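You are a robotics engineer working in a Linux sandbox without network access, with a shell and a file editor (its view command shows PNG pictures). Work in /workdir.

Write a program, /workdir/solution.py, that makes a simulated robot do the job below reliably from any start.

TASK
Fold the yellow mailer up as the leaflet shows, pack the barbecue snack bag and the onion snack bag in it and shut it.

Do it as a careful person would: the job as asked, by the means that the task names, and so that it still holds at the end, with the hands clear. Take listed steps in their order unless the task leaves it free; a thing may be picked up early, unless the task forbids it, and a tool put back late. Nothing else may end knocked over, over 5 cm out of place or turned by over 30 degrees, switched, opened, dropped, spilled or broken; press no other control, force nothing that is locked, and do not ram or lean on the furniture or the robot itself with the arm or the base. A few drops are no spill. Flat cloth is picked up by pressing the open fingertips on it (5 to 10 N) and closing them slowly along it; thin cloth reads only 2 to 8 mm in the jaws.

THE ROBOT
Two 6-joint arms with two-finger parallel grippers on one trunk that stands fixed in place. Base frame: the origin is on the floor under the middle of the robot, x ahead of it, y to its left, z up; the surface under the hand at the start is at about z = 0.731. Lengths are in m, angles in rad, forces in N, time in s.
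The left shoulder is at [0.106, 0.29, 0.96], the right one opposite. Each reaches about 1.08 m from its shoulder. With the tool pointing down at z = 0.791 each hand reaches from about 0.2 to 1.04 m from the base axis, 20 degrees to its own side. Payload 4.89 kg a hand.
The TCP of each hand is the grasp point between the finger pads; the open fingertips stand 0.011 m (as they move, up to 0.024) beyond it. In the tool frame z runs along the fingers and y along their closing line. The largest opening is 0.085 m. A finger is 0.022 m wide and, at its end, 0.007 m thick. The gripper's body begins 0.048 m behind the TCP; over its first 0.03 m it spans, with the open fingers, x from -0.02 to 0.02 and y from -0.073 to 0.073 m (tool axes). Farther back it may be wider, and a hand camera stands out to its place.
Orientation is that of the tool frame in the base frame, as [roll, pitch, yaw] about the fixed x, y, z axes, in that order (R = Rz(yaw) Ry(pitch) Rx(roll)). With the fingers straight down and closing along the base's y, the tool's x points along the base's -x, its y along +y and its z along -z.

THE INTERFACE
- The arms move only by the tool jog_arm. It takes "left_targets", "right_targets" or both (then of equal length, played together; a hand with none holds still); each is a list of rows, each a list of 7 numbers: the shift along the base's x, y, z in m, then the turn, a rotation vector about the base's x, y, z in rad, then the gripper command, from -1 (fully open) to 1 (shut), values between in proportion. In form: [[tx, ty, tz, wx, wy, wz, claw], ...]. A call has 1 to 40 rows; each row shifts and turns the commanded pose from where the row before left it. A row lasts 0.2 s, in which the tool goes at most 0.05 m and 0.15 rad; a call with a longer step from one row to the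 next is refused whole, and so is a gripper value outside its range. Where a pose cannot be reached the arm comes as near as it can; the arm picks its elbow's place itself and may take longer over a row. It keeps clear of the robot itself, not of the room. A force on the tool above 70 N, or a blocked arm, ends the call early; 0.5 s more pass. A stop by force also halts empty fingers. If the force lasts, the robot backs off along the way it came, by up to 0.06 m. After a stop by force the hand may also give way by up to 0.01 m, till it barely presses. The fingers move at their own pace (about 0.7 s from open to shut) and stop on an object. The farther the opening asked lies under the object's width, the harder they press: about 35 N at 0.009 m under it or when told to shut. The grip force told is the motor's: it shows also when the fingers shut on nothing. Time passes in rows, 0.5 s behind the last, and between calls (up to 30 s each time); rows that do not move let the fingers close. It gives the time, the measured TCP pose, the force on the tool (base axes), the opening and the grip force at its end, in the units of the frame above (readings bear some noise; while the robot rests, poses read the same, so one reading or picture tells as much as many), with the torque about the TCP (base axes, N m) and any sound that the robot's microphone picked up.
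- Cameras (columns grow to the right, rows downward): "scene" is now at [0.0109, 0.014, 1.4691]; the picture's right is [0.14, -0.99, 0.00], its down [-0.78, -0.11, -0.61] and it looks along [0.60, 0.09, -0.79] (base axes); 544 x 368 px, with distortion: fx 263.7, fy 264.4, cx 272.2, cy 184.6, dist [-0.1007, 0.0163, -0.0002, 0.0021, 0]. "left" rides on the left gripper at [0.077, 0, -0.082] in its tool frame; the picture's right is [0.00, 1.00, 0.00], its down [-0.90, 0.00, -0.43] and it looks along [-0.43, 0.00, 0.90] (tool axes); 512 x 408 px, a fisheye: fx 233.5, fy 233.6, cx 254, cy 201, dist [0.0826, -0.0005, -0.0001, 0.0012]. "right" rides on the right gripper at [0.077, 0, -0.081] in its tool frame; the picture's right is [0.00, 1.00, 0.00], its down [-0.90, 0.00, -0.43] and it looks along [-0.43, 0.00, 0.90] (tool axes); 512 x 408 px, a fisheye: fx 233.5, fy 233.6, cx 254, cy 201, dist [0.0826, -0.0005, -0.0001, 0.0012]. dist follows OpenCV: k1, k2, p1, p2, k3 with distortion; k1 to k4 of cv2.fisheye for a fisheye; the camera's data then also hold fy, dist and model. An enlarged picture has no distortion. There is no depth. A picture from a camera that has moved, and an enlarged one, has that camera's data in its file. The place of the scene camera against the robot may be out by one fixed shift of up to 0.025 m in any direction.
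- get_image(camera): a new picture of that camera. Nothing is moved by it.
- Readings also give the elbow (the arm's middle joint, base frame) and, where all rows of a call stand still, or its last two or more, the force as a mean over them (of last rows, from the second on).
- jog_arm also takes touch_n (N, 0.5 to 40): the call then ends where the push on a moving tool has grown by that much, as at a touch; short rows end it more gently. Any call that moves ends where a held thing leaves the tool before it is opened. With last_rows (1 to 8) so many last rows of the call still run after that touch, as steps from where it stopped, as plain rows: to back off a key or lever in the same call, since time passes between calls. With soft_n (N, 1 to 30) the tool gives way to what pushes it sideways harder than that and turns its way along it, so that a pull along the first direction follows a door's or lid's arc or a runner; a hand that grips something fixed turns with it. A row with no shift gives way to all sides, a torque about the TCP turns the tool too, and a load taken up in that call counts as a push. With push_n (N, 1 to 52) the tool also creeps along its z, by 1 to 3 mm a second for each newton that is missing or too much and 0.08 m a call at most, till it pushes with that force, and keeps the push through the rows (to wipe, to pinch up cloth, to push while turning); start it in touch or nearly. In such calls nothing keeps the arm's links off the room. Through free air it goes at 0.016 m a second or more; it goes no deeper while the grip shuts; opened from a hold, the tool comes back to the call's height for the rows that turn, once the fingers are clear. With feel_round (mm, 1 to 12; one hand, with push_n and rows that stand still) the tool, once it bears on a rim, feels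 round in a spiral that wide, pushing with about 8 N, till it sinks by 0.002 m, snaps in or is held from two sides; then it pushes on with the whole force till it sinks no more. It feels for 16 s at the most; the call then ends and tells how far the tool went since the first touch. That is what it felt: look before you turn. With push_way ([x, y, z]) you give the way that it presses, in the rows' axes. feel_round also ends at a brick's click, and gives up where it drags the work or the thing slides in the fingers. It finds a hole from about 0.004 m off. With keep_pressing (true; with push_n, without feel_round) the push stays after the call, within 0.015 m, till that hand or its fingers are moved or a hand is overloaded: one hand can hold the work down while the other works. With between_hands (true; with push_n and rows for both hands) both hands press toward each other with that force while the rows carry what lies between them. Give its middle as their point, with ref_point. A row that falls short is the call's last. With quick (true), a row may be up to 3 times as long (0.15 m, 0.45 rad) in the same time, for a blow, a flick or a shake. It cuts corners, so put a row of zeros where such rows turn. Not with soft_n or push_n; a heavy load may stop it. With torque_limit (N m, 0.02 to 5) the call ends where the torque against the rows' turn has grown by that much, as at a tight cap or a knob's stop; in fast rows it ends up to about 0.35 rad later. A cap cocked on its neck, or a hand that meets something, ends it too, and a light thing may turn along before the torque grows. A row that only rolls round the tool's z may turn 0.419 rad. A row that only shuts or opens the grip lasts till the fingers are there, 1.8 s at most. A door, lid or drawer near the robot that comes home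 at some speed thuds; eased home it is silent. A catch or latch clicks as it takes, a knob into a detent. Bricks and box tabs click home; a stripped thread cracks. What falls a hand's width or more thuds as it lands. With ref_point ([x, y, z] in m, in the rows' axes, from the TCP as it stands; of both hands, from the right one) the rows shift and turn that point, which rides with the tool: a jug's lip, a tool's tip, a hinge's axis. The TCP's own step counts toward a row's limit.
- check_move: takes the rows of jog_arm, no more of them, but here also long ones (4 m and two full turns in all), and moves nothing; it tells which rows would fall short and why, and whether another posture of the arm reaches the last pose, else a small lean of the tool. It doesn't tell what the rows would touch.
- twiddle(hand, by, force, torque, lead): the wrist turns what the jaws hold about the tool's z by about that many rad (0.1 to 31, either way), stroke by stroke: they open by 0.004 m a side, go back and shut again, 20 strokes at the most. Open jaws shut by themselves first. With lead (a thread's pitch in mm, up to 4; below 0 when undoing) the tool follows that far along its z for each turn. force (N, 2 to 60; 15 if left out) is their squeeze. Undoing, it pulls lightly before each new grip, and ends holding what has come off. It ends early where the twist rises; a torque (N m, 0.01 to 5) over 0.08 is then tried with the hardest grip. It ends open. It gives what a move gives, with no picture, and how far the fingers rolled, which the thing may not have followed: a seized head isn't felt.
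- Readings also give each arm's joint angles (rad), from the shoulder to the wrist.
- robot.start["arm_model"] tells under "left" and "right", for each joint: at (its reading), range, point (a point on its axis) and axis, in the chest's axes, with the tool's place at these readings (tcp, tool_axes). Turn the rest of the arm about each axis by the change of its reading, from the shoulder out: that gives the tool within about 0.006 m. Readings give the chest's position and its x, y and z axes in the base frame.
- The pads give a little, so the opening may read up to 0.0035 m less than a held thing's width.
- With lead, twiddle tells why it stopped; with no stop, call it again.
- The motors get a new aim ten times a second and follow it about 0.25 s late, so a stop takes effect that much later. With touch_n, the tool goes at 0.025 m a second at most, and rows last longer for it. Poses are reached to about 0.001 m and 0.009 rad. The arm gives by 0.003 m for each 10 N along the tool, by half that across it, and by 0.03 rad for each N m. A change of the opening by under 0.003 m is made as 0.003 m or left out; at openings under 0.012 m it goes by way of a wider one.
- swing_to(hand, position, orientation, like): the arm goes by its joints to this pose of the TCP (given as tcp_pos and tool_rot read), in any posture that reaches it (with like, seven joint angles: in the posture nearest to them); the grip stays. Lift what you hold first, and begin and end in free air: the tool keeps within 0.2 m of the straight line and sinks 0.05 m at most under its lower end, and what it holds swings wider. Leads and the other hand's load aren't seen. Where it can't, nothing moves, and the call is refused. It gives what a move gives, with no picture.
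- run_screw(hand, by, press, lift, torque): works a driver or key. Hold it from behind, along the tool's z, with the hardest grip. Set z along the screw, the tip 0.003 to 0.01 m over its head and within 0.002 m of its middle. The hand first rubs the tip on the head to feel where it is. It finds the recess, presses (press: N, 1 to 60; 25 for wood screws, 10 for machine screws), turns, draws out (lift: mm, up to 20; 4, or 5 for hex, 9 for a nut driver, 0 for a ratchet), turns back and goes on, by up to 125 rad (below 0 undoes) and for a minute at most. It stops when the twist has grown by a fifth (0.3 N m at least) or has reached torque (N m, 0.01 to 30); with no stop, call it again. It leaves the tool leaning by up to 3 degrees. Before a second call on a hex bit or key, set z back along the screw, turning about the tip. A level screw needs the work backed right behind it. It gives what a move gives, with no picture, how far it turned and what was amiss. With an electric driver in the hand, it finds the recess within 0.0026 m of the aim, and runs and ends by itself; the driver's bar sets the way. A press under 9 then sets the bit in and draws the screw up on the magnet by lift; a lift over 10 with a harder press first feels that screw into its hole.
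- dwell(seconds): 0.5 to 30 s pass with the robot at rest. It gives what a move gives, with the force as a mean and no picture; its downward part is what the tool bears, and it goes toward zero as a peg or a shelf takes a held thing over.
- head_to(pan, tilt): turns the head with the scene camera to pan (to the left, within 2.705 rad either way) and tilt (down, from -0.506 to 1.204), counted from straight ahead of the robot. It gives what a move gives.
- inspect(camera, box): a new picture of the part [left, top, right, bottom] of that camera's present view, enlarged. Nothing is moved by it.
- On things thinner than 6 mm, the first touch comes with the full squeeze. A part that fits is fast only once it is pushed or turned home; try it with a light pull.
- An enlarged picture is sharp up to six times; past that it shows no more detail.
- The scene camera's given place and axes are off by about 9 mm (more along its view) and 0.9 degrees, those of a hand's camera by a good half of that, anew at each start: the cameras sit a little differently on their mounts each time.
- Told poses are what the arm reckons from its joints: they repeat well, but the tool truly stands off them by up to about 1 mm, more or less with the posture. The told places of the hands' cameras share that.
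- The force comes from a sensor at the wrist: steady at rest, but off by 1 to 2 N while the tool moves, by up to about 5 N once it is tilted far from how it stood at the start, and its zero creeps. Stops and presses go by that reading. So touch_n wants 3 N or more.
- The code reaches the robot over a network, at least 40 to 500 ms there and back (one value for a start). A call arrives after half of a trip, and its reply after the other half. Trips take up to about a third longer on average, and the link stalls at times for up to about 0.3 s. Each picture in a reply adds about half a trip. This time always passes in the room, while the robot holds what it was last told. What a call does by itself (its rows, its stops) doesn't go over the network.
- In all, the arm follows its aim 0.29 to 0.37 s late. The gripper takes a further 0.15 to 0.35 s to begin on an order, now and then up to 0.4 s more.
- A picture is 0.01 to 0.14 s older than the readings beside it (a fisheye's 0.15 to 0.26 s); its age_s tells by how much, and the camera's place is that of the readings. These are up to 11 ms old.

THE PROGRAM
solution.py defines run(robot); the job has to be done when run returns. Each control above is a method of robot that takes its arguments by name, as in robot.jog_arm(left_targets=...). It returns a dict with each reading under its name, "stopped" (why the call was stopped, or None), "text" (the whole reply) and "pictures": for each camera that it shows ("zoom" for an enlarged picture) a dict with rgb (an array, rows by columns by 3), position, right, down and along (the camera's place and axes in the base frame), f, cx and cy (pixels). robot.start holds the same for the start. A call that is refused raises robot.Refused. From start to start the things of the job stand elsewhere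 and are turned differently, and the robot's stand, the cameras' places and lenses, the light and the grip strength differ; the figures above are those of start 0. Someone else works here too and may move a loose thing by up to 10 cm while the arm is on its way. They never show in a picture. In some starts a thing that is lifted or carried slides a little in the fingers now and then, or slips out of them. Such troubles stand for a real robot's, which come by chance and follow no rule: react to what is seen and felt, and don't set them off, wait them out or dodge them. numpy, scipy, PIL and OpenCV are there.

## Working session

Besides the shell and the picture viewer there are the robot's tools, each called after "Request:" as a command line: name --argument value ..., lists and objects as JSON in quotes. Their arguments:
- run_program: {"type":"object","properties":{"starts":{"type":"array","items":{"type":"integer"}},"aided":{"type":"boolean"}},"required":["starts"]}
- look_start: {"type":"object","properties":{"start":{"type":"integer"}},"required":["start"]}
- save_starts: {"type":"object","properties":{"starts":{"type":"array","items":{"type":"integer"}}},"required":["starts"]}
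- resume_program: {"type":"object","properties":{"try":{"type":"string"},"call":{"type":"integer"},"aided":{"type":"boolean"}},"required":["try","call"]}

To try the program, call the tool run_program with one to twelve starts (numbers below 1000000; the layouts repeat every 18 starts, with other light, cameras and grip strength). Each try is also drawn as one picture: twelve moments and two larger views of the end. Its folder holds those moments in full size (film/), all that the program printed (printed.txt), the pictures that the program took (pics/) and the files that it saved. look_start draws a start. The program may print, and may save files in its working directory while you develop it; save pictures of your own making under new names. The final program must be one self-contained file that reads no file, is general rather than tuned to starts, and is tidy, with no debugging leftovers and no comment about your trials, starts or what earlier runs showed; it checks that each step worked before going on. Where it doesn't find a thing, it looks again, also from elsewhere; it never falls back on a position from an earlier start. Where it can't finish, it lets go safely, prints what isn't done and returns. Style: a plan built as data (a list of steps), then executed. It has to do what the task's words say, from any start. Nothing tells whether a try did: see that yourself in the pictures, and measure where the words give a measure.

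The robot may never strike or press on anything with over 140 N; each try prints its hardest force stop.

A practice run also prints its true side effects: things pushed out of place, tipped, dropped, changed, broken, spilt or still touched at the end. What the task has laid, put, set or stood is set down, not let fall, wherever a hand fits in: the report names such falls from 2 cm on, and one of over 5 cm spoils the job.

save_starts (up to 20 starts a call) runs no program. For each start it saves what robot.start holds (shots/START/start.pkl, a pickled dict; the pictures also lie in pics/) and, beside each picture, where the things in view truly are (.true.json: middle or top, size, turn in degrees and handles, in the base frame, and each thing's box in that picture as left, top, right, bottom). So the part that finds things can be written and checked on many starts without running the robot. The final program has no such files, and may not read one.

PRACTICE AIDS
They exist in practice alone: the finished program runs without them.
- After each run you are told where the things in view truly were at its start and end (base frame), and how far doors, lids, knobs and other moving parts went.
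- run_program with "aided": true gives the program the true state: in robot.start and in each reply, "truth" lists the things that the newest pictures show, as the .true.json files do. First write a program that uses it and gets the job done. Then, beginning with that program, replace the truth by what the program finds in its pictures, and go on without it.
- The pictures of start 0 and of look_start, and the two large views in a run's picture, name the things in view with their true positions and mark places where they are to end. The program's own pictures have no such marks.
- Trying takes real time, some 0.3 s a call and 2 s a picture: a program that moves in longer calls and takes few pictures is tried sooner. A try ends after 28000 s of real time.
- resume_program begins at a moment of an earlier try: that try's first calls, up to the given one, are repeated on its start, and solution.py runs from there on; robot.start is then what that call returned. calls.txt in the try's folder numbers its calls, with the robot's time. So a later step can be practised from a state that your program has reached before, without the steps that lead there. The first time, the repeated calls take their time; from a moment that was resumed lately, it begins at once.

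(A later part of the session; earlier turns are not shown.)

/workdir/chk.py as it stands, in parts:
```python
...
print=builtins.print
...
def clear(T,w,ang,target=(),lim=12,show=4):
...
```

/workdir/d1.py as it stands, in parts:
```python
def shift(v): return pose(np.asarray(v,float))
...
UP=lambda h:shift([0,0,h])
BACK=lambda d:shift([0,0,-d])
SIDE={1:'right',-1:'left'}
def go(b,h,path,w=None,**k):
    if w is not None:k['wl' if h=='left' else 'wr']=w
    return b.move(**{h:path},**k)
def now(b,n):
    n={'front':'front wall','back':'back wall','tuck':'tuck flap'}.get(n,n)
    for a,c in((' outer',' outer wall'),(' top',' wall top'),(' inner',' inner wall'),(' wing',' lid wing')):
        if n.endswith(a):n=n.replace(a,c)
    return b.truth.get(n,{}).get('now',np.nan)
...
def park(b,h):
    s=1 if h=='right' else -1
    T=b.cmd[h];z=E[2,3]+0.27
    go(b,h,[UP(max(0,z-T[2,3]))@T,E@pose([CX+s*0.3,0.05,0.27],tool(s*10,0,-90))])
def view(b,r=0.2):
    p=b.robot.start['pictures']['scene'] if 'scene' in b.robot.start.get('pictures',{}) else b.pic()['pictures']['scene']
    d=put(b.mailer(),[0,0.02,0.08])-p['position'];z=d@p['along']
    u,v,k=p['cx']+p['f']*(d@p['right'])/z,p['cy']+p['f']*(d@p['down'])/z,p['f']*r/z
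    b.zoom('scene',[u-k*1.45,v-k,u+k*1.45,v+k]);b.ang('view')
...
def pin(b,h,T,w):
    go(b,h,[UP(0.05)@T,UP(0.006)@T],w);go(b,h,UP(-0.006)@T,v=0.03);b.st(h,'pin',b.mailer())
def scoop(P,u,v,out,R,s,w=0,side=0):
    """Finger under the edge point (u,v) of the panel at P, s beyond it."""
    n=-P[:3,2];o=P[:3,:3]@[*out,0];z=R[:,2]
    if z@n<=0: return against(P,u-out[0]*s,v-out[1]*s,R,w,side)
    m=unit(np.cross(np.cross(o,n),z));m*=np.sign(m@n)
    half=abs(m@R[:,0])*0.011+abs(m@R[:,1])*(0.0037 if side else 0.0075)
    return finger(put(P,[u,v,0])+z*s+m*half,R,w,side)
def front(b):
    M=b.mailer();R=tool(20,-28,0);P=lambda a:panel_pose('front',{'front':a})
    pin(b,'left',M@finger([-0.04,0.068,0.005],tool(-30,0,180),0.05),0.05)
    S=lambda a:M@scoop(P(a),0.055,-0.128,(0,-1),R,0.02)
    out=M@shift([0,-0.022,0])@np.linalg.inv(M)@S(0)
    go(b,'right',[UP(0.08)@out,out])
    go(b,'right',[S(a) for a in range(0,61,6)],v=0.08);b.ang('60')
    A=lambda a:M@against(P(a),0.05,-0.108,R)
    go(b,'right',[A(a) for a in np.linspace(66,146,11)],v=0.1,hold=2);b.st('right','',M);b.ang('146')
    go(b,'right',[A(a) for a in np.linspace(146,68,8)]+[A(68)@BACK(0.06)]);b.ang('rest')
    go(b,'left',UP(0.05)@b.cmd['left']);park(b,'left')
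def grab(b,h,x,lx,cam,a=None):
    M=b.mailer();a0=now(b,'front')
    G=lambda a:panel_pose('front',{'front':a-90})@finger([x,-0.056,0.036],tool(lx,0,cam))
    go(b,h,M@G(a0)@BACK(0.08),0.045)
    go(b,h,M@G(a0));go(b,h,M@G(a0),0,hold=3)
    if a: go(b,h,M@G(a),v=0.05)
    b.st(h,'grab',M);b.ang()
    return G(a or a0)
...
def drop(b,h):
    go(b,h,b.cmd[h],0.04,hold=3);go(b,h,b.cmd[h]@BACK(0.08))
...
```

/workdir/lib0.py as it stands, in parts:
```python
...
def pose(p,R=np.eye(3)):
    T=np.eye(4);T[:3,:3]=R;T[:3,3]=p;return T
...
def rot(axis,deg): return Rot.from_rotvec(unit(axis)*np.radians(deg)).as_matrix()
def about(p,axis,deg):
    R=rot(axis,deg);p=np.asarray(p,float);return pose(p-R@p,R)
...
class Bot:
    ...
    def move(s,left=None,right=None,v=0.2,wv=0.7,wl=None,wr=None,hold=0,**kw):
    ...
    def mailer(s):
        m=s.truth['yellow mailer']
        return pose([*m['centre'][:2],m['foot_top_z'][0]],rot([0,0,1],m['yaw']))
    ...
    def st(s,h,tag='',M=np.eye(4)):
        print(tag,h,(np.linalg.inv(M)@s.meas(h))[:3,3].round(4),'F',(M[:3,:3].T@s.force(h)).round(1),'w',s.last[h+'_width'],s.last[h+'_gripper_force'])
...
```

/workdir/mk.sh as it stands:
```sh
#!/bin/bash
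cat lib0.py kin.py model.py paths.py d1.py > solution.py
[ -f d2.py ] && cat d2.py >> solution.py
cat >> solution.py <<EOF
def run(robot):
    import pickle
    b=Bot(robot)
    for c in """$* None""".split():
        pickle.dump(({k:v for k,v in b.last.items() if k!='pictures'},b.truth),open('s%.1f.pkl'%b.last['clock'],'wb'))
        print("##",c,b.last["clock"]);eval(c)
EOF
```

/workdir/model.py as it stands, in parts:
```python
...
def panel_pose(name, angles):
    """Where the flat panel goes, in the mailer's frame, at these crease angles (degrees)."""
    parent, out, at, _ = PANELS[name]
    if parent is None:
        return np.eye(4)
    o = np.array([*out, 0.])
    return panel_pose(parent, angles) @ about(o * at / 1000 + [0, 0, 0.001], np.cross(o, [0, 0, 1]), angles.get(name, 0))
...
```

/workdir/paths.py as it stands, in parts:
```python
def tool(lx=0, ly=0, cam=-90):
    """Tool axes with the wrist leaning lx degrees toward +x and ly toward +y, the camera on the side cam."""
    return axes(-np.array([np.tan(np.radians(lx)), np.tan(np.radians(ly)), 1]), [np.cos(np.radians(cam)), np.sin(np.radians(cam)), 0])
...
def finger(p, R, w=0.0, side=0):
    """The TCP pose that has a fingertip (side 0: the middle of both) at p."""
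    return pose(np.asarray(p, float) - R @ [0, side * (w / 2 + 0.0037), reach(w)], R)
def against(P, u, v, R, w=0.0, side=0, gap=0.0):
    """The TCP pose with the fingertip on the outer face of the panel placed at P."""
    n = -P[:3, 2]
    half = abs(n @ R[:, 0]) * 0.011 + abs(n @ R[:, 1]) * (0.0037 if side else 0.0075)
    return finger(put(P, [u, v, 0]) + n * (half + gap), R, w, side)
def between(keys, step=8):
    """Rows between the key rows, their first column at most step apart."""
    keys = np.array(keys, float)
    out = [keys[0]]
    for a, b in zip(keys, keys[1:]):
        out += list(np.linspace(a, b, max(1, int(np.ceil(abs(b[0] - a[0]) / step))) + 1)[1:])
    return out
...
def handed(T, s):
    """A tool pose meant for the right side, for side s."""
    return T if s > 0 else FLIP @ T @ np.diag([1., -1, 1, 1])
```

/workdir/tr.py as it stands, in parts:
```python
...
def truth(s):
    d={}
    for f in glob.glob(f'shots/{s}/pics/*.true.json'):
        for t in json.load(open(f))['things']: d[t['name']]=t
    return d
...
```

View /workdir/runs/026_start13/pics/181_zoom.png

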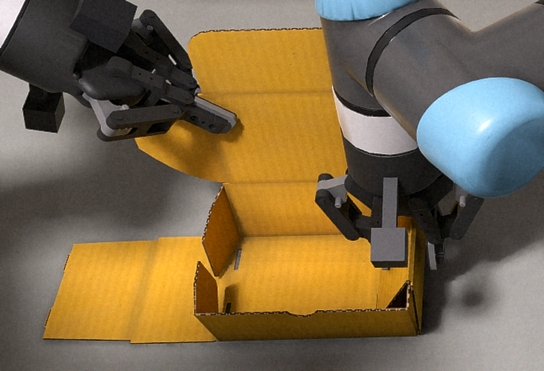

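```bash
cd /workdir && cat chk.py && cat dry.py && cat kin.py && cat lg.sh
```

```text
import builtins,cv2
for f in('lib0.py','kin.py','model.py','paths.py'): exec(open(f).read())
print=builtins.print
def grid(x,y,z,d=0.004):
    g=[np.linspace(a,b,max(2,int(abs(b-a)/d)+1)) for a,b in(x,y,z)]
    return np.stack(np.meshgrid(*g),-1).reshape(-1,3)
def bar(a,b,hx,r=0.006):
    a,b=np.array(a),np.array(b);c=np.linspace(a,b,int(np.linalg.norm(b-a)/0.004)+2)
    c=np.vstack([c+r*np.array([np.cos(t),np.sin(t)]) for t in np.arange(8)*np.pi/4])
    return np.vstack([np.c_[np.full(len(c),x),c] for x in np.linspace(-hx,hx,7)])
def gripper(w):
    dy=(w-0.0854)/2;dz=reach(w)-0.0105;q=0.8*(1-w/0.0854)
    A=(0.0682+dy,-0.04+dz);B=(0.0502+dy,-0.0335+dz);C=(0.0493+dy,-0.03+dz)
    D=(0.0306+0.0315*np.cos(q)+0.0041*np.sin(q),0.0549-0.1384+0.0315*np.sin(q)-0.0041*np.cos(q))
    pad=grid((-.011,.011),(w/2,w/2+.0075),(-.027+dz,.0105+dz),0.0025)
    link=np.vstack([bar(A,B,.0135),bar(A,C,.0135),bar(A,D,.0135),bar(D,(0.0306,-0.0835),.0135),bar((0.0132,-0.0775),B,.0195)])
    m=lambda p:np.vstack([p,p*[1,-1,1]])
    t=np.arange(40)*np.pi/20
    body=np.vstack([grid((-.03,.03),(-.04,.04),(-.075,-.0634))]+[np.c_[.04*np.cos(t),.043*np.sin(t),t*0+z] for z in np.arange(-0.075,-0.2,-0.006)])
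    cam=grid((.035,.1),(-.018,.018),(-.112,-.076),0.006)
    block=grid((-.058,-.03),(-.02,.02),(-.118,-.078),0.005)
    return {'block':block,'pad':m(pad),'link':m(link),'body':body,'cam':cam}
def polydist(q,poly):
    a=poly;b=np.roll(poly,-1,0);d=b-a
    v=q[:,None,:2]-a;t=np.clip((v*d).sum(-1)/((d*d).sum(-1)+1e-12),0,1)
    e=np.linalg.norm(v-t[...,None]*d,axis=-1).min(1)
    y=q[:,1:2];cr=((a[:,1]>y)!=(b[:,1]>y))&(q[:,:1]<a[:,0]+(y-a[:,1])*d[:,0]/(d[:,1]+1e-15))
    e[cr.sum(1)%2==1]=0
    return np.hypot(e,q[:,2]-0.001)-0.001
def clear(T,w,ang,target=(),lim=12,show=4):
    out=[]
    for part,p in gripper(w).items():
        P=put(T,p);out.append((P[:,2].min()*1000,part,'table'))
        for n in PANELS:
            q=put(np.linalg.inv(panel_pose(n,ang)),P);q=q[abs(q[:,2])<0.02]
            if len(q) and not(part=='pad' and n in target): out.append((polydist(q,PANELS[n][3]).min()*1000,part,n))
    return ', '.join('%s/%s %.0f'%(b,c,a) for a,b,c in sorted(out)[:show] if a<lim)
import sys,pickle,os,builtins,traceback
src=open('solution.py').read();last,truth=pickle.load(open(sys.argv[1],'rb'))
c=open('chk.py').read();src+=c[c.index('def grid'):]
from scipy.spatial import cKDTree
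import functools
os.makedirs('/tmp/dry',exist_ok=True);os.chdir('/tmp/dry');exec(src)
LO=np.array([-2.97,-1.66,0.2,-1.15,0.25,-3.0]);HI=np.array([2.97,1.95,2.75,4.76,2.9,3.0])
@functools.lru_cache(None)
def cloud(w): return np.vstack(list(gripper(w).values()))[::3]
def links(h,T):
    p=arm(h,T)[1];return np.vstack([np.linspace(p[i],p[i+1],8) for i in(2,3,4)])
class Fake:
    def __init__(s):
        s.start=dict(last,truth=list(truth.values()));s.r=dict(s.start)
        s.T={h:pose(last[h+'_tcp_pos'],Rot.from_euler('xyz',last[h+'_tool_rot']).as_matrix()) for h in HANDS}
    def jog_arm(s,left_targets=None,right_targets=None,**k):
        for h,rows in zip(HANDS,(left_targets,right_targets)):
            bad=None
            for q in rows or []:
                T=s.T[h]=pose(s.T[h][:3,3]+q[:3],Rot.from_rotvec(q[3:6]).as_matrix()@s.T[h][:3,:3])
                j,pts,D=arm(h,T)
                if (j<LO).any() or (j>HI).any(): bad=(j.round(2),round(D,3))
                w=round((1-q[6])*0.0425,3);s.r[h+'_width']=w;P=put(T,cloud(w));Q=put(np.linalg.inv(E),P)
                d=np.maximum(Q[:,2],-Q[:,1]).min()
                if d<-0.0085 or (d<0.003 and np.linalg.norm(q[:3])>0.018 and q[2]<=0): bad=('table',round(d,4))
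                L=put(np.linalg.inv(E),links(h,T))
                if np.hypot(np.maximum(L[:,2],0),np.minimum(L[:,1],0)).min()<0.075: bad='arm-table'
                H=truth.get('wooden bag holder')
                if H and ((np.linalg.norm(P[:,:2]-H['centre'][:2],axis=1)<0.08)&(Q[:,2]<0.055)).any(): bad='holder'
                o=HANDS[1-HANDS.index(h)]
                if not(left_targets and right_targets):
                    if np.linalg.norm(T[:3,3]-s.T[o][:3,3])<0.3:
                        d=cKDTree(P).query(put(s.T[o],cloud(round(s.r[o+'_width'],3)))[::3],distance_upper_bound=0.02)[0].min()
                        if d<0.012: bad=('hands',round(d,4))
                    d=cKDTree(links(h,T)).query(links(o,s.T[o]))[0].min()
                    if d<0.125: bad=('arms',round(d,3))
                s.r[h+'_tcp_pos']=T[:3,3];s.r[h+'_tool_rot']=Rot.from_matrix(T[:3,:3]).as_euler('xyz')
            if bad: builtins.print([(f.name,f.lineno) for f in traceback.extract_stack()[3:-2]],h,bad)
        s.r.update(text='clock',stopped=None);return dict(s.r)
view=lambda *a:None
c0=carry
def carry(b,h,G,goal):
    c0(b,h,G,goal);m=truth['yellow mailer'];m['centre']=goal[:3,3];m['yaw']=np.degrees(np.arctan2(goal[1,0],goal[0,0]))
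run(Fake());builtins.print('dry run done')
def arm(hand,T):
    """Joint angles (6) and link points for a tool pose; None if out of reach."""
    S=np.array([1,-1,1.]) if hand=='left' else np.ones(3)
    p,x,z=T[:3,3]*S,T[:3,0]*S,T[:3,2]*S
    B=np.array([0.06,-0.42,0.96]);up=np.array([0,0,1.])
    W=p-0.242*z;r=W-B
    h=np.arctan2(r[1],r[0])-np.arcsin(min(1,0.134/np.hypot(r[0],r[1])))
    e=np.array([np.cos(h),np.sin(h),0]);n=np.array([-e[1],e[0],0])
    q5=np.arccos(np.clip(z@n,-1,1));phi=np.arctan2(-z@e,-z[2])
    u=np.cos(phi)*e-np.sin(phi)*up
    V=W-0.1*u;a,c=(V-B)@e,(V-B)[2];D=np.hypot(a,c)
    q3=np.arccos(np.clip((D*D-0.425**2-0.392**2)/(2*0.425*0.392),-1,1))
    q1=np.arctan2(a,c)-np.arctan2(0.392*np.sin(q3),0.425+0.392*np.cos(q3))
    q6=np.arctan2(np.cross(-u,x)@z,-u@x)
    E=B+0.425*(np.sin(q1)*e+np.cos(q1)*up)
    pts=np.array([B+0.138*n,E+0.138*n,E+0.007*n,V-0.127*n,V,W,p-0.1*z,p])*S
    return np.array([h,q1,q3,q1+q3-phi,q5,q6]),pts,D
#!/bin/bash
d=$(ls -d runs/*|tail -1); echo $d; sed -e "s/'//g; s/ wall//g; s/right /R/g; s/left /L/g; s/ ear/E/g; s/  */ /g" $d/log.txt | cut -c1-${1:-330}
```

```bash
cd /workdir && cat > g4.py <<'EOF'
exec(open('chk.py').read())
ang={'front':83,'back':80,'right front ear':81}
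n='right back ear'
for k in between([(-25,38,32,50,22,0),(0,38,32,50,20,0),(45,38,32,52,0,0),(90,38,36,50,-22,-20),(125,38,40,38,-32,-30),(164,36,40,20,-33,-40)],20):
    a,u,r,lx,ly,c=k;A=dict(ang);A[n]=a
    T=against(panel_pose(n,A),0.0834+u/1000,0.056+r/1000,tool(lx,ly,c))
    print(k.round(0),clear(T,0,A,(n,)))
EOF
python3 g4.py
```

```text
[-25.  38.  32.  50.  22.   0.] link/right back ear 8
[-12.  38.  32.  50.  21.   0.] link/right back ear 11
[ 0. 38. 32. 50. 20.  0.] 
[15. 38. 32. 51. 13.  0.] 
[30. 38. 32. 51.  7.  0.] 
[45. 38. 32. 52.  0.  0.] 
[60. 38. 33. 51. -7. -7.] 
[ 75.  38.  35.  51. -15. -13.] 
[ 90.  38.  36.  50. -22. -20.] 
[108.  38.  38.  44. -27. -25.] 
[125.  38.  40.  38. -32. -30.] link/right front ear 0
[144.  37.  40.  29. -32. -35.] link/right front ear 10
[164.  36.  40.  20. -33. -40.] pad/back 10
```

```bash
cd /workdir && sed -i 's/(45,38,32,52,0,0),(90,38,36,50,-22,-20),(125,38,40,38,-32,-30),(164,36,40,20,-33,-40)/(45,38,34,52,0,0),(90,38,42,48,-20,-20),(125,37,48,36,-28,-30),(164,35,48,20,-33,-40)/' g4.py && python3 g4.py && cp d2.py d2_old.py && cat > d2.py <<'EOF'
def brief(b,tag,*ns): print(tag,[now(b,n) for n in ns],b.truth['yellow mailer']['tilt'])
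def side(s): return [SIDE[s]+x for x in(' outer',' top',' inner',' front ear',' back ear')]+['front','back']
def ear(b,s,which,wall,keys):
    h=SIDE[s];M=b.mailer();W=lambda T:M@handed(T,s);n='right %s ear'%which;sy=1 if which=='back' else -1
    A=lambda a,u,r,lx,ly,c:W(against(panel_pose(n,{which:wall,n:a}),0.0834+u/1000,sy*(0.056+r/1000),tool(lx,ly,c)))
    ks=between(keys,12);path=[A(*k) for k in ks]
    go(b,h,[path[0]@BACK(0.14),path[0]],0)
    go(b,h,path,v=0.1,hold=2);brief(b,'ear',*side(s))
    ret=[A(*k) for k in ks[::-1] if k[0]>65]
    go(b,h,ret+[ret[-1]@BACK(0.12)]);brief(b,'rest',*side(s))
def frontear(b,s):
    h,o=SIDE[s],SIDE[-s];park(b,h)
    grab(b,o,-s*0.035,-s*25,180 if s>0 else 0,86)
    ear(b,s,'front',86,[(-30,38,42,20,-20,0),(0,38,42,20,-20,0),(90,38,42,25,0,-10),(158,36,42,25,12,-20)])
    drop(b,o);brief(b,'dropped',*side(s))
def lidgrip(a): return panel_pose('back',{'back':a-90})@finger([-0.058,0.056,0.15],tool(-50,0,180))
def holdlid(b,s):
    o=SIDE[-s];M=b.M=b.mailer();W=lambda T:M@handed(T,s);a0=now(b,'back')
    go(b,o,[W(finger([-0.2,-0.03,0.2],tool(-45,0,180))),W(lidgrip(a0))@BACK(0.1)],0.06)
    go(b,o,W(lidgrip(a0)));go(b,o,b.cmd[o],0,hold=3)
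    go(b,o,[W(lidgrip(a)) for a in np.linspace(a0,82,4)],v=0.1);b.ang('lid held')
def backear(b,s):
    ear(b,s,'back',80,[(-25,38,32,50,22,0),(0,38,32,50,20,0),(45,38,34,52,0,0),(90,38,42,48,-20,-20),(125,37,48,36,-28,-30),(164,35,48,20,-33,-40)]);b.ang()
def lift(b,s,first):
    h,o=SIDE[s],SIDE[-s];M=b.M;W=lambda T:M@handed(T,s)
    px=-0.2325 if first else -0.0858;t=np.degrees(0.045/(0.2325-px))
    G=lambda t:W(about([px,0,0],[0,-1,0],t)@lidgrip(82))
    P=lambda a:panel_pose('right inner',{'right outer':a})
    R=tool(45,0,-90);S=lambda a:scoop(P(a),0.2325,0.0,(1,0),R,0.022)
    out=shift([0.035,0,0])@S(12)
    go(b,h,W(UP(0.12)@out),0);go(b,o,G(t),v=0.06);go(b,h,W(out),v=0.1);b.ang('tilted');view(b,0.25)
    go(b,h,W(S(12)),v=0.07)
    b.move(**{h:W(S(20)),o:G(0)},v=0.07);b.ang('scooped')
    go(b,h,[W(S(a)) for a in range(25,51,5)],v=0.1);b.ang('50')
def roll(b,s):
    h,o=SIDE[s],SIDE[-s];M=b.M;W=lambda T:M@handed(T,s);w=0.055;N=side(s)
    P=lambda a,f=0:panel_pose('right inner',{'right outer':a,'right top':f/2,'right inner':f/2})
    A=lambda a,f,u,lx:W(against(P(a,f),u/1000,-0.008,tool(lx,0,-90),w,1))
    go(b,h,A(62,0,205,42),w,v=0.03)
    go(b,h,[A(*k) for k in between([(62,0,205,42),(90,0,200,30)],5)],v=0.1);brief(b,'90',*N)
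    go(b,o,W(lidgrip(92)),v=0.08);brief(b,'stood',*N);b.ang()
    go(b,h,[A(90,*k) for k in between([(0,200,30),(90,205,0)])],v=0.08);brief(b,'180',*N)
    Q=lambda w,z,x:W(finger([x-w/2,-0.008,z],tool(0,0,-90),w))
    for w,z,x in((0.055,0.062,0.093),(0.05,0.05,0.088),(0.04,0.042,0.0875),(0.03,0.037,0.0875),(0.02,0.034,0.0875),(0.013,0.032,0.087),(0.0,0.03,0.087)):
        go(b,h,Q(max(w,0.0075),z,x),w,v=0.04,hold=2);brief(b,w,*N);b.st(h,'',M)
    go(b,h,b.cmd[h],0.03,hold=3);brief(b,'opened',*N);view(b,0.15)
EOF
sed -i 's/np.linspace(66,146,11)/np.linspace(66,160,12)/; s/np.linspace(146,68,8)\]+\[A(68)/np.linspace(160,74,8)]+[A(74)/' d1.py
./mk.sh 'view(b,0.3) cage(b) front(b) turn1(b) back(b) view(b) turn2(b) view(b) frontear(b,-1) holdlid(b,-1) backear(b,-1) lift(b,-1,1) roll(b,-1)'
ls runs/018_start13/*.pkl runs/016_start13/*.pkl
```

```text
[-25.  38.  32.  50.  22.   0.] link/right back ear 8
[-12.  38.  32.  50.  21.   0.] link/right back ear 11
[ 0. 38. 32. 50. 20.  0.] 
[15. 38. 33. 51. 13.  0.] 
[30. 38. 33. 51.  7.  0.] 
[45. 38. 34. 52.  0.  0.] 
[60. 38. 37. 51. -7. -7.] 
[ 75.  38.  39.  49. -13. -13.] 
[ 90.  38.  42.  48. -20. -20.] 
[108.  38.  45.  42. -24. -25.] 
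[125.  37.  48.  36. -28. -30.] link/right front ear 12
[144.  36.  48.  28. -30. -35.] 
[164.  35.  48.  20. -33. -40.] pad/back 10ls: cannot access 'runs/018_start13/*.pkl': No such file or directory
ls: cannot access 'runs/016_start13/*.pkl': No such file or directory
```

```bash
cd /workdir && ./mk.sh 'frontear(b,-1) holdlid(b,-1) backear(b,-1) lift(b,-1,1) roll(b,-1)' && python3 dry.py runs/026_start13/s285.0.pkl; ./mk.sh 'view(b,0.3) cage(b) front(b) turn1(b) back(b) view(b) turn2(b) view(b) frontear(b,-1) holdlid(b,-1) backear(b,-1) lift(b,-1,1) roll(b,-1)'
```

```text
dry run done
```

Request:
run_program --starts '[13]' --aided true

```text
start 13: the program ran to its end; ended at 186 s after 87 calls; force stops 0; side effects: order lid is still touched; order right dust is still touched; order left inner is still touched; picture: runs/027_start13/film.png
truly, at the start (base frame, m): yellow mailer middle [0.649, 0.031, 0.727], turned -105.0 degrees; barbecue snack bag middle [0.675, -0.269, 0.793], turned 85.0 degrees; yellow mailer inside top [0.653, 0.03, 0.728], turned -105.0 degrees; onion snack bag middle [0.609, -0.263, 0.793], turned 85.0 degrees; bag spout middle [0.771, -0.448, 0.759], turned -96.0 degrees; yellow mailer left front ear middle [0.589, 0.158, 0.727], turned to -0.0 degrees (shut 90.0, open 0.0); yellow mailer front wall middle [0.561, 0.054, 0.727], turned to 0.0 degrees (shut 90.0, open 0.0); wooden bag holder middle [0.642, -0.266, 0.75], turned 85.0 degrees; spacer sleeve middle [0.818, -0.523, 0.794], turned -96.0 degrees; yellow mailer left outer wall middle [0.68, 0.149, 0.727], turned to -0.0 degrees (shut 90.0, open 0.0); yellow mailer left wall top middle [0.689, 0.186, 0.727], turned to 0.0 degrees (shut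 90.0, open 0.0); yellow mailer left inner wall middle [0.699, 0.222, 0.727], turned to 0.0 degrees (shut 90.0, open 0.0); yellow mailer right front ear middle [0.535, -0.051, 0.727], turned to -0.0 degrees (shut 90.0, open 0.0); yellow mailer left back ear middle [0.764, 0.113, 0.727], turned to 0.0 degrees (shut 90.0, open 0.0); yellow mailer right inner wall middle [0.599, -0.161, 0.727], turned to 0.0 degrees (shut 90.0, open 0.0); yellow mailer back wall middle [0.738, 0.008, 0.727], turned to -0.0 degrees (shut 90.0, open 0.0)
truly, at the end (base frame, m): yellow mailer middle [0.615, 0.111, 0.728], turned -97.0 degrees; barbecue snack bag middle [0.675, -0.269, 0.793], turned 85.0 degrees; yellow mailer inside top [0.619, 0.111, 0.729], turned -97.0 degrees; onion snack bag middle [0.609, -0.263, 0.793], turned 85.0 degrees; yellow mailer left inner wall middle [0.623, 0.182, 0.769], turned to 110.7 degrees (shut 90.0, open 0.0); yellow mailer left wall top middle [0.624, 0.195, 0.801], turned to 51.3 degrees (shut 90.0, open 0.0); yellow mailer left outer wall middle [0.624, 0.197, 0.764], turned to 89.6 degrees (shut 90.0, open 0.0); yellow mailer left front ear middle [0.587, 0.199, 0.766], turned to 89.4 degrees (shut 90.0, open 0.0); yellow mailer left back ear middle [0.656, 0.191, 0.762], turned to 89.5 degrees (shut 90.0, open 0.0); yellow mailer right lid wing middle [0.659, 0.001, 0.855], turned to -0.1 degrees (shut 90.0, open 0.0); yellow mailer lid middle [0.67, 0.105, 0.854], turned to 3.2 degrees (shut 90.0, open 0.0); yellow mailer tuck flap middle [0.667, 0.105, 0.942], turned to 1.0 degrees (shut 90.0, open 0.0); yellow mailer left lid wing middle [0.682, 0.209, 0.855], turned to 0.1 degrees (shut 90.0, open 0.0); yellow mailer front wall middle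 [0.553, 0.118, 0.763], turned to 79.6 degrees (shut 90.0, open 0.0); yellow mailer back wall middle [0.671, 0.105, 0.764], turned to 88.6 degrees (shut 90.0, open 0.0); yellow mailer right back ear middle [0.659, -0.003, 0.762], turned to -1.0 degrees (shut 90.0, open 0.0)
truly, parts that move: yellow mailer left front ear turns from 90 (shut) to 0 (open) degrees: -0 at the start, -27.8 to 158.2 on the way, 89.4 at the end; yellow mailer front wall turns from 90 (shut) to 0 (open) degrees: 0 at the start, 0 to 151.2 on the way, 79.6 at the end; yellow mailer left outer wall turns from 90 (shut) to 0 (open) degrees: -0 at the start, -0 to 90.3 on the way, 89.6 at the end; yellow mailer left wall top turns from 90 (shut) to 0 (open) degrees: 0 at the start, 0 to 64.4 on the way, 51.3 at the end; yellow mailer left inner wall turns from 90 (shut) to 0 (open) degrees: 0 at the start, 0 to 123 on the way, 110.7 at the end; yellow mailer right front ear turns from 90 (shut) to 0 (open) degrees: -0 at the start, -27.8 to -0 on the way, -10.3 at the end; yellow mailer left back ear turns from 90 (shut) to 0 (open) degrees: 0 at the start, -5.9 to 155.7 on the way, 89.5 at the end; yellow mailer right inner wall turns from 90 (shut) to 0 (open) degrees: 0 at the start, 0 to 0 on the way, -0 at the end
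```

```bash
cd /workdir && ./lg.sh 230 | sed -n '/## front(/,$p'; ls runs/027_start13/pics | grep zoom.png
```

```text
## front(b) 9.3
pin L[-0.05 0.0674 0.0249] F [ 1.1 -2.8 17.5] w 0.0524 3.2
60 t=21.2 [0.597, 0.107, 0.728] -94.0 0 {front: 60.4}
 R[ 0.0585 -0.0211 0.0475] F [ 0.2 -4.8 7.1] w 0.0 10.8
146 t=24.7 [0.598, 0.106, 0.727] -94.0 0 {RfrontE: -27.8, front: 151.2, LbackE: 1.3, LfrontE: -27.8}
rest t=27.5 [0.598, 0.106, 0.727] -94.0 0 {LbackE: 1.3, RfrontE: -10.3, front: 78.1, LfrontE: -10.3}
 > [stopped in row 2 (Lhand): the held thing Lthe tool; the commanded pose is now the measured one]
## turn1(b) 33.9
grab R[ 0.0292 -0.068 0.0569] F [ 0. -0.1 -0.3] w 0.002 14.6
 t=43.6 [0.598, 0.106, 0.728] -94.0 0 {front: 78.1, RfrontE: -10.3, LfrontE: -10.3, LbackE: 1.3}
carried t=49.5 [0.663, 0.104, 0.728] 29.0 0 {front: 78.2, RfrontE: -10.3, LfrontE: -10.3, LbackE: 1.3}
[[ 1.0e+00 1.1e-03]
 [-0.0e+00 -7.0e-04]]
## back(b) 52.9
pin R[-0.158 -0.0146 0.0248] F [-2.7 0.2 17.1] w 0.0521 3.4
35 t=66.3 [0.663, 0.104, 0.728] 29.0 0 {Ltop: 0.6, tuck flap: 4.7, LfrontE: -10.3, LbackE: 1.3, lid: 12.8, front: 78.1, back: 25.2}
 L[-0.0284 0.0242 0.0581] F [0.5 3.2 2.3] w 0.0 11.4
view t=76.8 [0.663, 0.104, 0.728] 29.0 0 {Ltop: 0.6, back: 143.3, LbackE: -5.9, LfrontE: -10.3, lid: 1.1, front: 78.1, RbackE: -4.3, tuck flap: 1.0}
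rest t=81.3 [0.663, 0.104, 0.728] 29.0 0 {Ltop: 0.6, LfrontE: -10.3, lid: 0.8, tuck flap: 1.0, LbackE: -1.1, back: 65.1, front: 78.1, RbackE: -1.1}
 > [stopped in row 3 (Rhand): the held thing Lthe tool; the commanded pose is now the measured one]
## view(b) 89.7
view t=89.7 [0.663, 0.104, 0.728] 29.0 0 {LfrontE: -10.3, Ltop: 0.6, LbackE: -1.1, front: 78.1, tuck flap: 1.0, lid: 0.8, back: 65.1, RfrontE: -10.3}
## turn2(b) 89.7
grab R[ 0.0304 -0.0681 0.0587] F [ 0.4 -0.2 0.8] w 0.002 15.1
 t=95.3 [0.663, 0.104, 0.727] 29.0 0 {front: 78.0, RfrontE: -10.3, LfrontE: -10.3, back: 65.0, RbackE: -1.1, lid: 0.8, LbackE: -1.1, tuck flap: 1.0}
carried t=101.2 [0.618, 0.11, 0.728] -96.0 0 {front: 77.9, RfrontE: -10.3, LfrontE: -10.3, back: 63.6, RbackE: -1.1, lid: 0.8, LbackE: -1.1}
[[ 1.0e+00 -1.3e-03]
 [ 0.0e+00 9.0e-04]]
## view(b) 107.7
view t=107.7 [0.618, 0.11, 0.727] -96.0 0 {RfrontE: -10.3, front: 77.9, RbackE: -1.1, lid: 0.8, back: 63.6, tuck flap: 1.0, LfrontE: -10.3}
## frontear(b,-1) 107.7
grab R[ 0.0445 -0.0595 0.0579] F [ 0.2 -0.4 0. ] w 0.002 14.5
 t=116.8 [0.618, 0.11, 0.728] -96.0 0 {front: 85.8, RfrontE: -10.3, back: 62.8, RbackE: -1.1, LfrontE: -10.3, lid: 0.8, LbackE: -1.1}
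ear [0.1, 0.6, -0.0, 158.2, -1.1, 85.7, 62.8] 0
rest [0.1, 0.6, -0.0, 83.3, -1.1, 85.8, 62.8] 0
dropped [0.0, 0.6, -0.0, 83.3, -1.1, 78.6, 62.6] 0
## holdlid(b,-1) 132.5
lid held t=140.7 [0.615, 0.111, 0.728] -96.0 0 {lid: 1.9, tuck flap: 1.0, RbackE: -1.1, back: 79.2, LfrontE: 83.3, Ltop: 0.6, LbackE: -1.1}
## backear(b,-1) 140.7
ear [0.0, 0.6, -0.0, 83.3, 155.7, 78.2, 79.1] 0
rest [0.0, 0.6, -0.0, 83.3, 82.2, 78.2, 79.4] 0
 t=151.6 [0.615, 0.11, 0.728] -96.0 0 {lid: 2.4, tuck flap: 1.0, RbackE: -1.1, Ltop: 0.6, back: 79.4, LbackE: 82.2, LfrontE: 83.3}
## lift(b,-1,1) 151.6
tilted t=157.7 [0.617, 0.109, 0.745] -96.0 7 {lid: 1.1, tuck flap: 1.0, Ltop: 0.6, RbackE: -1.0, back: 75.7, Router: 1.9, LfrontE: 83.3, LbackE: 82.2}
view t=157.7 [0.617, 0.109, 0.745] -96.0 7 {lid: 1.1, tuck flap: 1.0, Ltop: 0.6, RbackE: -1.0, back: 75.7, Router: 1.9, LfrontE: 83.3, LbackE: 82.2}
scooped t=160.4 [0.616, 0.11, 0.728] -96.0 0 {Linner: 6.8, Ltop: 7.3, lid: 1.7, tuck flap: 1.0, Louter: 14.5, RbackE: -1.0, back: 80.0, LbackE: 82.2, LfrontE: 83.3}
50 t=162.3 [0.616, 0.11, 0.728] -96.0 0 {Linner: 7.4, Ltop: 8.0, lid: 1.6, tuck flap: 1.0, Louter: 44.2, LbackE: 82.2, LfrontE: 83.3, RbackE: -1.0, back: 80.0}
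## roll(b,-1) 162.3
90 [84.5, 6.7, 6.2, 88.0, 88.3, 77.2, 79.9] 0
stood [85.2, 6.0, 5.5, 88.2, 89.2, 77.2, 89.0] 0
 t=167.1 [0.615, 0.11, 0.728] -96.0 0 {Linner: 5.5, Ltop: 6.0, lid: 2.8, tuck flap: 1.0, Louter: 85.2, LfrontE: 88.2, LbackE: 89.2, RbackE: -1.0, back: 89.0, front: 77.2}
180 [90.3, 64.4, 21.8, 96.0, 90.0, 77.4, 89.0] 0
0.055 [90.3, 62.8, 43.0, 96.1, 90.0, 77.5, 89.0] 0
 L[-0.066 -0.0091 0.0834] F [-0.3 0.1 1.6] w 0.0557 0.1
0.05 [90.3, 58.5, 61.7, 94.6, 90.0, 77.6, 89.1] 0
 L[-0.0635 -0.0091 0.0721] F [-0.6 0. 1.3] w 0.0496 0.2
0.04 [88.7, 56.7, 77.4, 89.2, 89.4, 77.5, 89.0] 0
 L[-0.0677 -0.0091 0.0658] F [ 0.2 -0.2 1.1] w 0.04 0.2
0.03 [89.1, 51.9, 94.6, 89.3, 89.5, 77.6, 88.9] 0
 L[-0.0724 -0.0088 0.0621] F [ 1.4 -0.1 1. ] w 0.03 0.3
 > [stopped in row 3 (Lhand): the held thing Lthe tool; the commanded pose is now the measured one]
0.02 [89.6, 47.4, 111.5, 89.4, 89.5, 78.1, 88.6] 0
 L[-0.0771 -0.0083 0.0587] F [ 2.3 -1.5 4.2] w 0.0207 2.1
0.013 [89.7, 50.5, 116.9, 89.5, 89.5, 78.6, 88.6] 0
 L[-0.0799 -0.0083 0.0568] F [ 3.3 -0.3 4.1] w 0.0148 2.7
0.0 [90.2, 56.7, 123.0, 90.0, 89.7, 79.2, 88.6] 0
 L[-0.0834 -0.0082 0.0558] F [ 0.4 -0.9 5.2] w 0.0064 21.1
opened [89.6, 51.3, 110.7, 89.4, 89.5, 79.6, 88.6] 0
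view t=186.0 [0.615, 0.111, 0.728] -97.0 0 {Linner: 110.7, Ltop: 51.3, Louter: 89.6, LfrontE: 89.4, LbackE: 89.5, lid: 3.2, tuck flap: 1.0, front: 79.6, back: 88.6, RbackE: -1.0}
## None 186.0
001_zoom.png
046_zoom.png
055_zoom.png
066_zoom.png
093_zoom.png
113_zoom.png
```

```bash
cd /workdir && tail -16 runs/027_start13/calls.txt | cut -c1-100; cat >> d2.py <<'EOF'
def fork(b,s):
    h,o=SIDE[s],SIDE[-s];M=b.mailer();W=lambda T:M@handed(T,s);N=side(s);b.w[h]=0.055
    Q=lambda w,z,x=0.0875:W(finger([x-w/2,-0.008,z],tool(0,0,-90),w))
    go(b,h,Q(0.055,0.066),v=0.05)
    for w in(0.045,0.035,0.026,0.018):
        go(b,h,Q(w,0.066),v=0.05);go(b,h,b.cmd[h],w);brief(b,w,*N)
    for z in(0.06,0.05,0.035,0.02):
        go(b,h,Q(w,z),v=0.04);brief(b,z,*N);b.st(h,'',M)
    go(b,h,Q(0.008,0.016),v=0.05);brief(b,'over',*N);go(b,h,b.cmd[h],0);brief(b,'shut',*N);b.st(h,'',M)
    go(b,h,b.cmd[h],0.03,hold=3);brief(b,'opened',*N)
EOF
./mk.sh 'view(b) fork(b,-1)'
```

```text
72 160.4 s jog_arm
73 162.3 s jog_arm
74 163.7 s jog_arm
75 165.9 s jog_arm
76 167.1 s jog_arm
77 170.4 s jog_arm
78 172.3 s jog_arm
79 173.8 s jog_arm
80 175.2 s jog_arm
81 176.6 s jog_arm
82 178.4 s jog_arm
83 179.3 s jog_arm
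84 181.5 s jog_arm
85 183.6 s jog_arm
86 186.0 s jog_arm
87 186.1 s inspect
```

Request:
resume_program --try "027_start13" --call 77 --aided true

```text
start 13: the program ran to its end; ended at 193 s after 20 calls; force stops 0; side effects: order lid is still touched; order right dust is still touched; order left inner is still touched; picture: runs/028_start13/film.png
truly, at the start (base frame, m): yellow mailer middle [0.649, 0.031, 0.727], turned -105.0 degrees; barbecue snack bag middle [0.675, -0.269, 0.793], turned 85.0 degrees; yellow mailer inside top [0.653, 0.03, 0.728], turned -105.0 degrees; onion snack bag middle [0.609, -0.263, 0.793], turned 85.0 degrees; bag spout middle [0.771, -0.448, 0.759], turned -96.0 degrees; yellow mailer left front ear middle [0.589, 0.158, 0.727], turned to -0.0 degrees (shut 90.0, open 0.0); yellow mailer front wall middle [0.561, 0.054, 0.727], turned to 0.0 degrees (shut 90.0, open 0.0); wooden bag holder middle [0.642, -0.266, 0.75], turned 85.0 degrees; spacer sleeve middle [0.818, -0.523, 0.794], turned -96.0 degrees; yellow mailer left outer wall middle [0.68, 0.149, 0.727], turned to -0.0 degrees (shut 90.0, open 0.0); yellow mailer left wall top middle [0.689, 0.186, 0.727], turned to 0.0 degrees (shut 90.0, open 0.0); yellow mailer left inner wall middle [0.699, 0.222, 0.727], turned to 0.0 degrees (shut 90.0, open 0.0); yellow mailer right front ear middle [0.535, -0.051, 0.727], turned to -0.0 degrees (shut 90.0, open 0.0); yellow mailer left back ear middle [0.764, 0.113, 0.727], turned to 0.0 degrees (shut 90.0, open 0.0); yellow mailer right inner wall middle [0.599, -0.161, 0.727], turned to 0.0 degrees (shut 90.0, open 0.0); yellow mailer back wall middle [0.738, 0.008, 0.727], turned to -0.0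 degrees (shut 90.0, open 0.0)
truly, at the end (base frame, m): yellow mailer middle [0.615, 0.111, 0.728], turned -96.0 degrees; barbecue snack bag middle [0.675, -0.269, 0.793], turned 85.0 degrees; yellow mailer inside top [0.619, 0.111, 0.729], turned -96.0 degrees; onion snack bag middle [0.609, -0.263, 0.793], turned 85.0 degrees; yellow mailer left outer wall middle [0.625, 0.197, 0.764], turned to 89.7 degrees (shut 90.0, open 0.0); yellow mailer left inner wall middle [0.623, 0.184, 0.768], turned to 113.7 degrees (shut 90.0, open 0.0); yellow mailer left front ear middle [0.587, 0.199, 0.766], turned to 89.4 degrees (shut 90.0, open 0.0); yellow mailer left wall top middle [0.625, 0.195, 0.801], turned to 52.4 degrees (shut 90.0, open 0.0); yellow mailer left back ear middle [0.656, 0.191, 0.762], turned to 89.5 degrees (shut 90.0, open 0.0); yellow mailer right lid wing middle [0.659, 0.001, 0.855], turned to -0.1 degrees (shut 90.0, open 0.0); yellow mailer lid middle [0.67, 0.105, 0.854], turned to 2.7 degrees (shut 90.0, open 0.0); yellow mailer tuck flap middle [0.667, 0.105, 0.942], turned to 1.0 degrees (shut 90.0, open 0.0); yellow mailer front wall middle [0.553, 0.118, 0.763], turned to 79.5 degrees (shut 90.0, open 0.0); yellow mailer back wall middle [0.671, 0.105, 0.764], turned to 89.1 degrees (shut 90.0, open 0.0); yellow mailer left lid wing middle [0.682, 0.209, 0.855], turned to 0.1 degrees (shut 90.0, open 0.0); yellow mailer right back ear middle [0.66, -0.003, 0.762], turned to -1.0 degrees (shut 90.0, open 0.0)
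truly, parts that move: yellow mailer left front ear turns from 90 (shut) to 0 (open) degrees: -0 at the start, -27.8 to 158.2 on the way, 89.4 at the end; yellow mailer front wall turns from 90 (shut) to 0 (open) degrees: 0 at the start, 0 to 151.2 on the way, 79.5 at the end; yellow mailer left outer wall turns from 90 (shut) to 0 (open) degrees: -0 at the start, -0 to 90.3 on the way, 89.7 at the end; yellow mailer left wall top turns from 90 (shut) to 0 (open) degrees: 0 at the start, 0 to 65.3 on the way, 52.4 at the end; yellow mailer left inner wall turns from 90 (shut) to 0 (open) degrees: 0 at the start, 0 to 123.7 on the way, 113.7 at the end; yellow mailer right front ear turns from 90 (shut) to 0 (open) degrees: -0 at the start, -27.8 to -0 on the way, -10.3 at the end; yellow mailer left back ear turns from 90 (shut) to 0 (open) degrees: 0 at the start, -5.9 to 155.7 on the way, 89.5 at the end; yellow mailer right inner wall turns from 90 (shut) to 0 (open) degrees: 0 at the start, 0 to 0 on the way, -0 at the end
```

```bash
cd /workdir && ./lg.sh 200
```

```text
runs/028_start13
## view(b) 170.4
view t=170.4 [0.615, 0.11, 0.728] -96.0 0 {Ltop: 64.5, Linner: 21.8, Louter: 90.3, LfrontE: 96.2, LbackE: 90.0, lid: 2.8, tuck flap: 1.0, front: 77.4, back: 89.0, RbackE: -1.0}
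## fork(b,-1) 170.4
0.045 [89.2, 64.4, 39.4, 92.9, 89.5, 77.5, 88.9] 0
0.035 [88.7, 63.7, 43.8, 91.2, 89.4, 77.5, 88.9] 0
0.026 [88.7, 61.8, 53.4, 90.5, 89.4, 77.5, 88.9] 0
 > [stopped in row 1 (Lhand): the held thing Lthe tool; the commanded pose is now the measured one]
0.018 [89.0, 59.5, 62.3, 91.0, 89.5, 77.6, 89.0] 0
 > [stopped in row 1 (Lhand): the held thing Lthe tool; the commanded pose is now the measured one]
0.06 [89.3, 54.6, 84.4, 90.3, 89.5, 77.7, 89.1] 0
 L[-0.079 -0.0081 0.0854] F [ 0.3 -0.2 2.3] w 0.0179 2.7
0.05 [90.1, 50.4, 101.8, 91.6, 89.7, 77.9, 89.2] 0
 L[-0.0782 -0.0075 0.0765] F [-0.3 -0.8 5.9] w 0.0176 2.2
0.035 [89.6, 46.9, 113.4, 89.4, 89.5, 78.1, 89.2] 0
 L[-0.0784 -0.0069 0.0631] F [ 0.1 -0.6 8.4] w 0.0185 4.2
0.02 [89.8, 47.4, 118.3, 89.5, 89.5, 78.4, 89.2] 0
 L[-0.0786 -0.0067 0.0481] F [-0.4 0.1 7.4] w 0.0185 4.0
over [89.9, 51.0, 119.9, 89.6, 89.5, 78.6, 89.1] 0
shut [90.2, 55.9, 123.7, 90.0, 89.7, 79.1, 89.1] 0
 L[-0.0835 -0.0077 0.0413] F [-0.2 -0.6 2.7] w 0.0064 20.6
opened [89.7, 52.4, 113.7, 89.4, 89.5, 79.5, 89.1] 0
## None 193.3
```

```bash
cd /workdir && cat >> d2.py <<'EOF'
def frame(b):
    global E
    M=b.mailer();H=b.truth['wooden bag holder'];print(M[:3,3],H['centre'])
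    E=b.mailer()@np.linalg.inv(pose([0.649,0.031,0.726],rot([0,0,1],-105)))@E
def front2(b,tops):
    M=b.mailer();R=tool(20,-28,0);P=lambda a:panel_pose('front',{'front':a})
    pin(b,'left',M@finger([-0.04,0.068,0.005],tool(-30,0,180),0.05),0.05)
    S=lambda a:M@scoop(P(a),0.055,-0.128,(0,-1),R,0.02)
    out=M@shift([0,-0.022,0])@np.linalg.inv(M)@S(0)
    go(b,'right',[UP(0.08)@out,out])
    go(b,'right',[S(a) for a in range(0,61,6)],v=0.08)
    A=lambda a:M@against(P(a),0.05,-0.112,R)
    for top,hold in tops:
        go(b,'right',[A(a) for a in np.linspace(66,top,12)],v=0.1,hold=hold);b.st('right','',M);b.ang(top)
        go(b,'right',[A(a) for a in np.linspace(top,68,8)]);b.ang('rest')
    go(b,'right',A(68)@BACK(0.06))
    go(b,'left',UP(0.05)@b.cmd['left']);park(b,'left')
EOF
./mk.sh 'view(b,0.3) frame(b) cage(b) front2(b,[(140,2),(140,30),(165,2),(172,2),(178,2)])'
```

```text
(no output)
```

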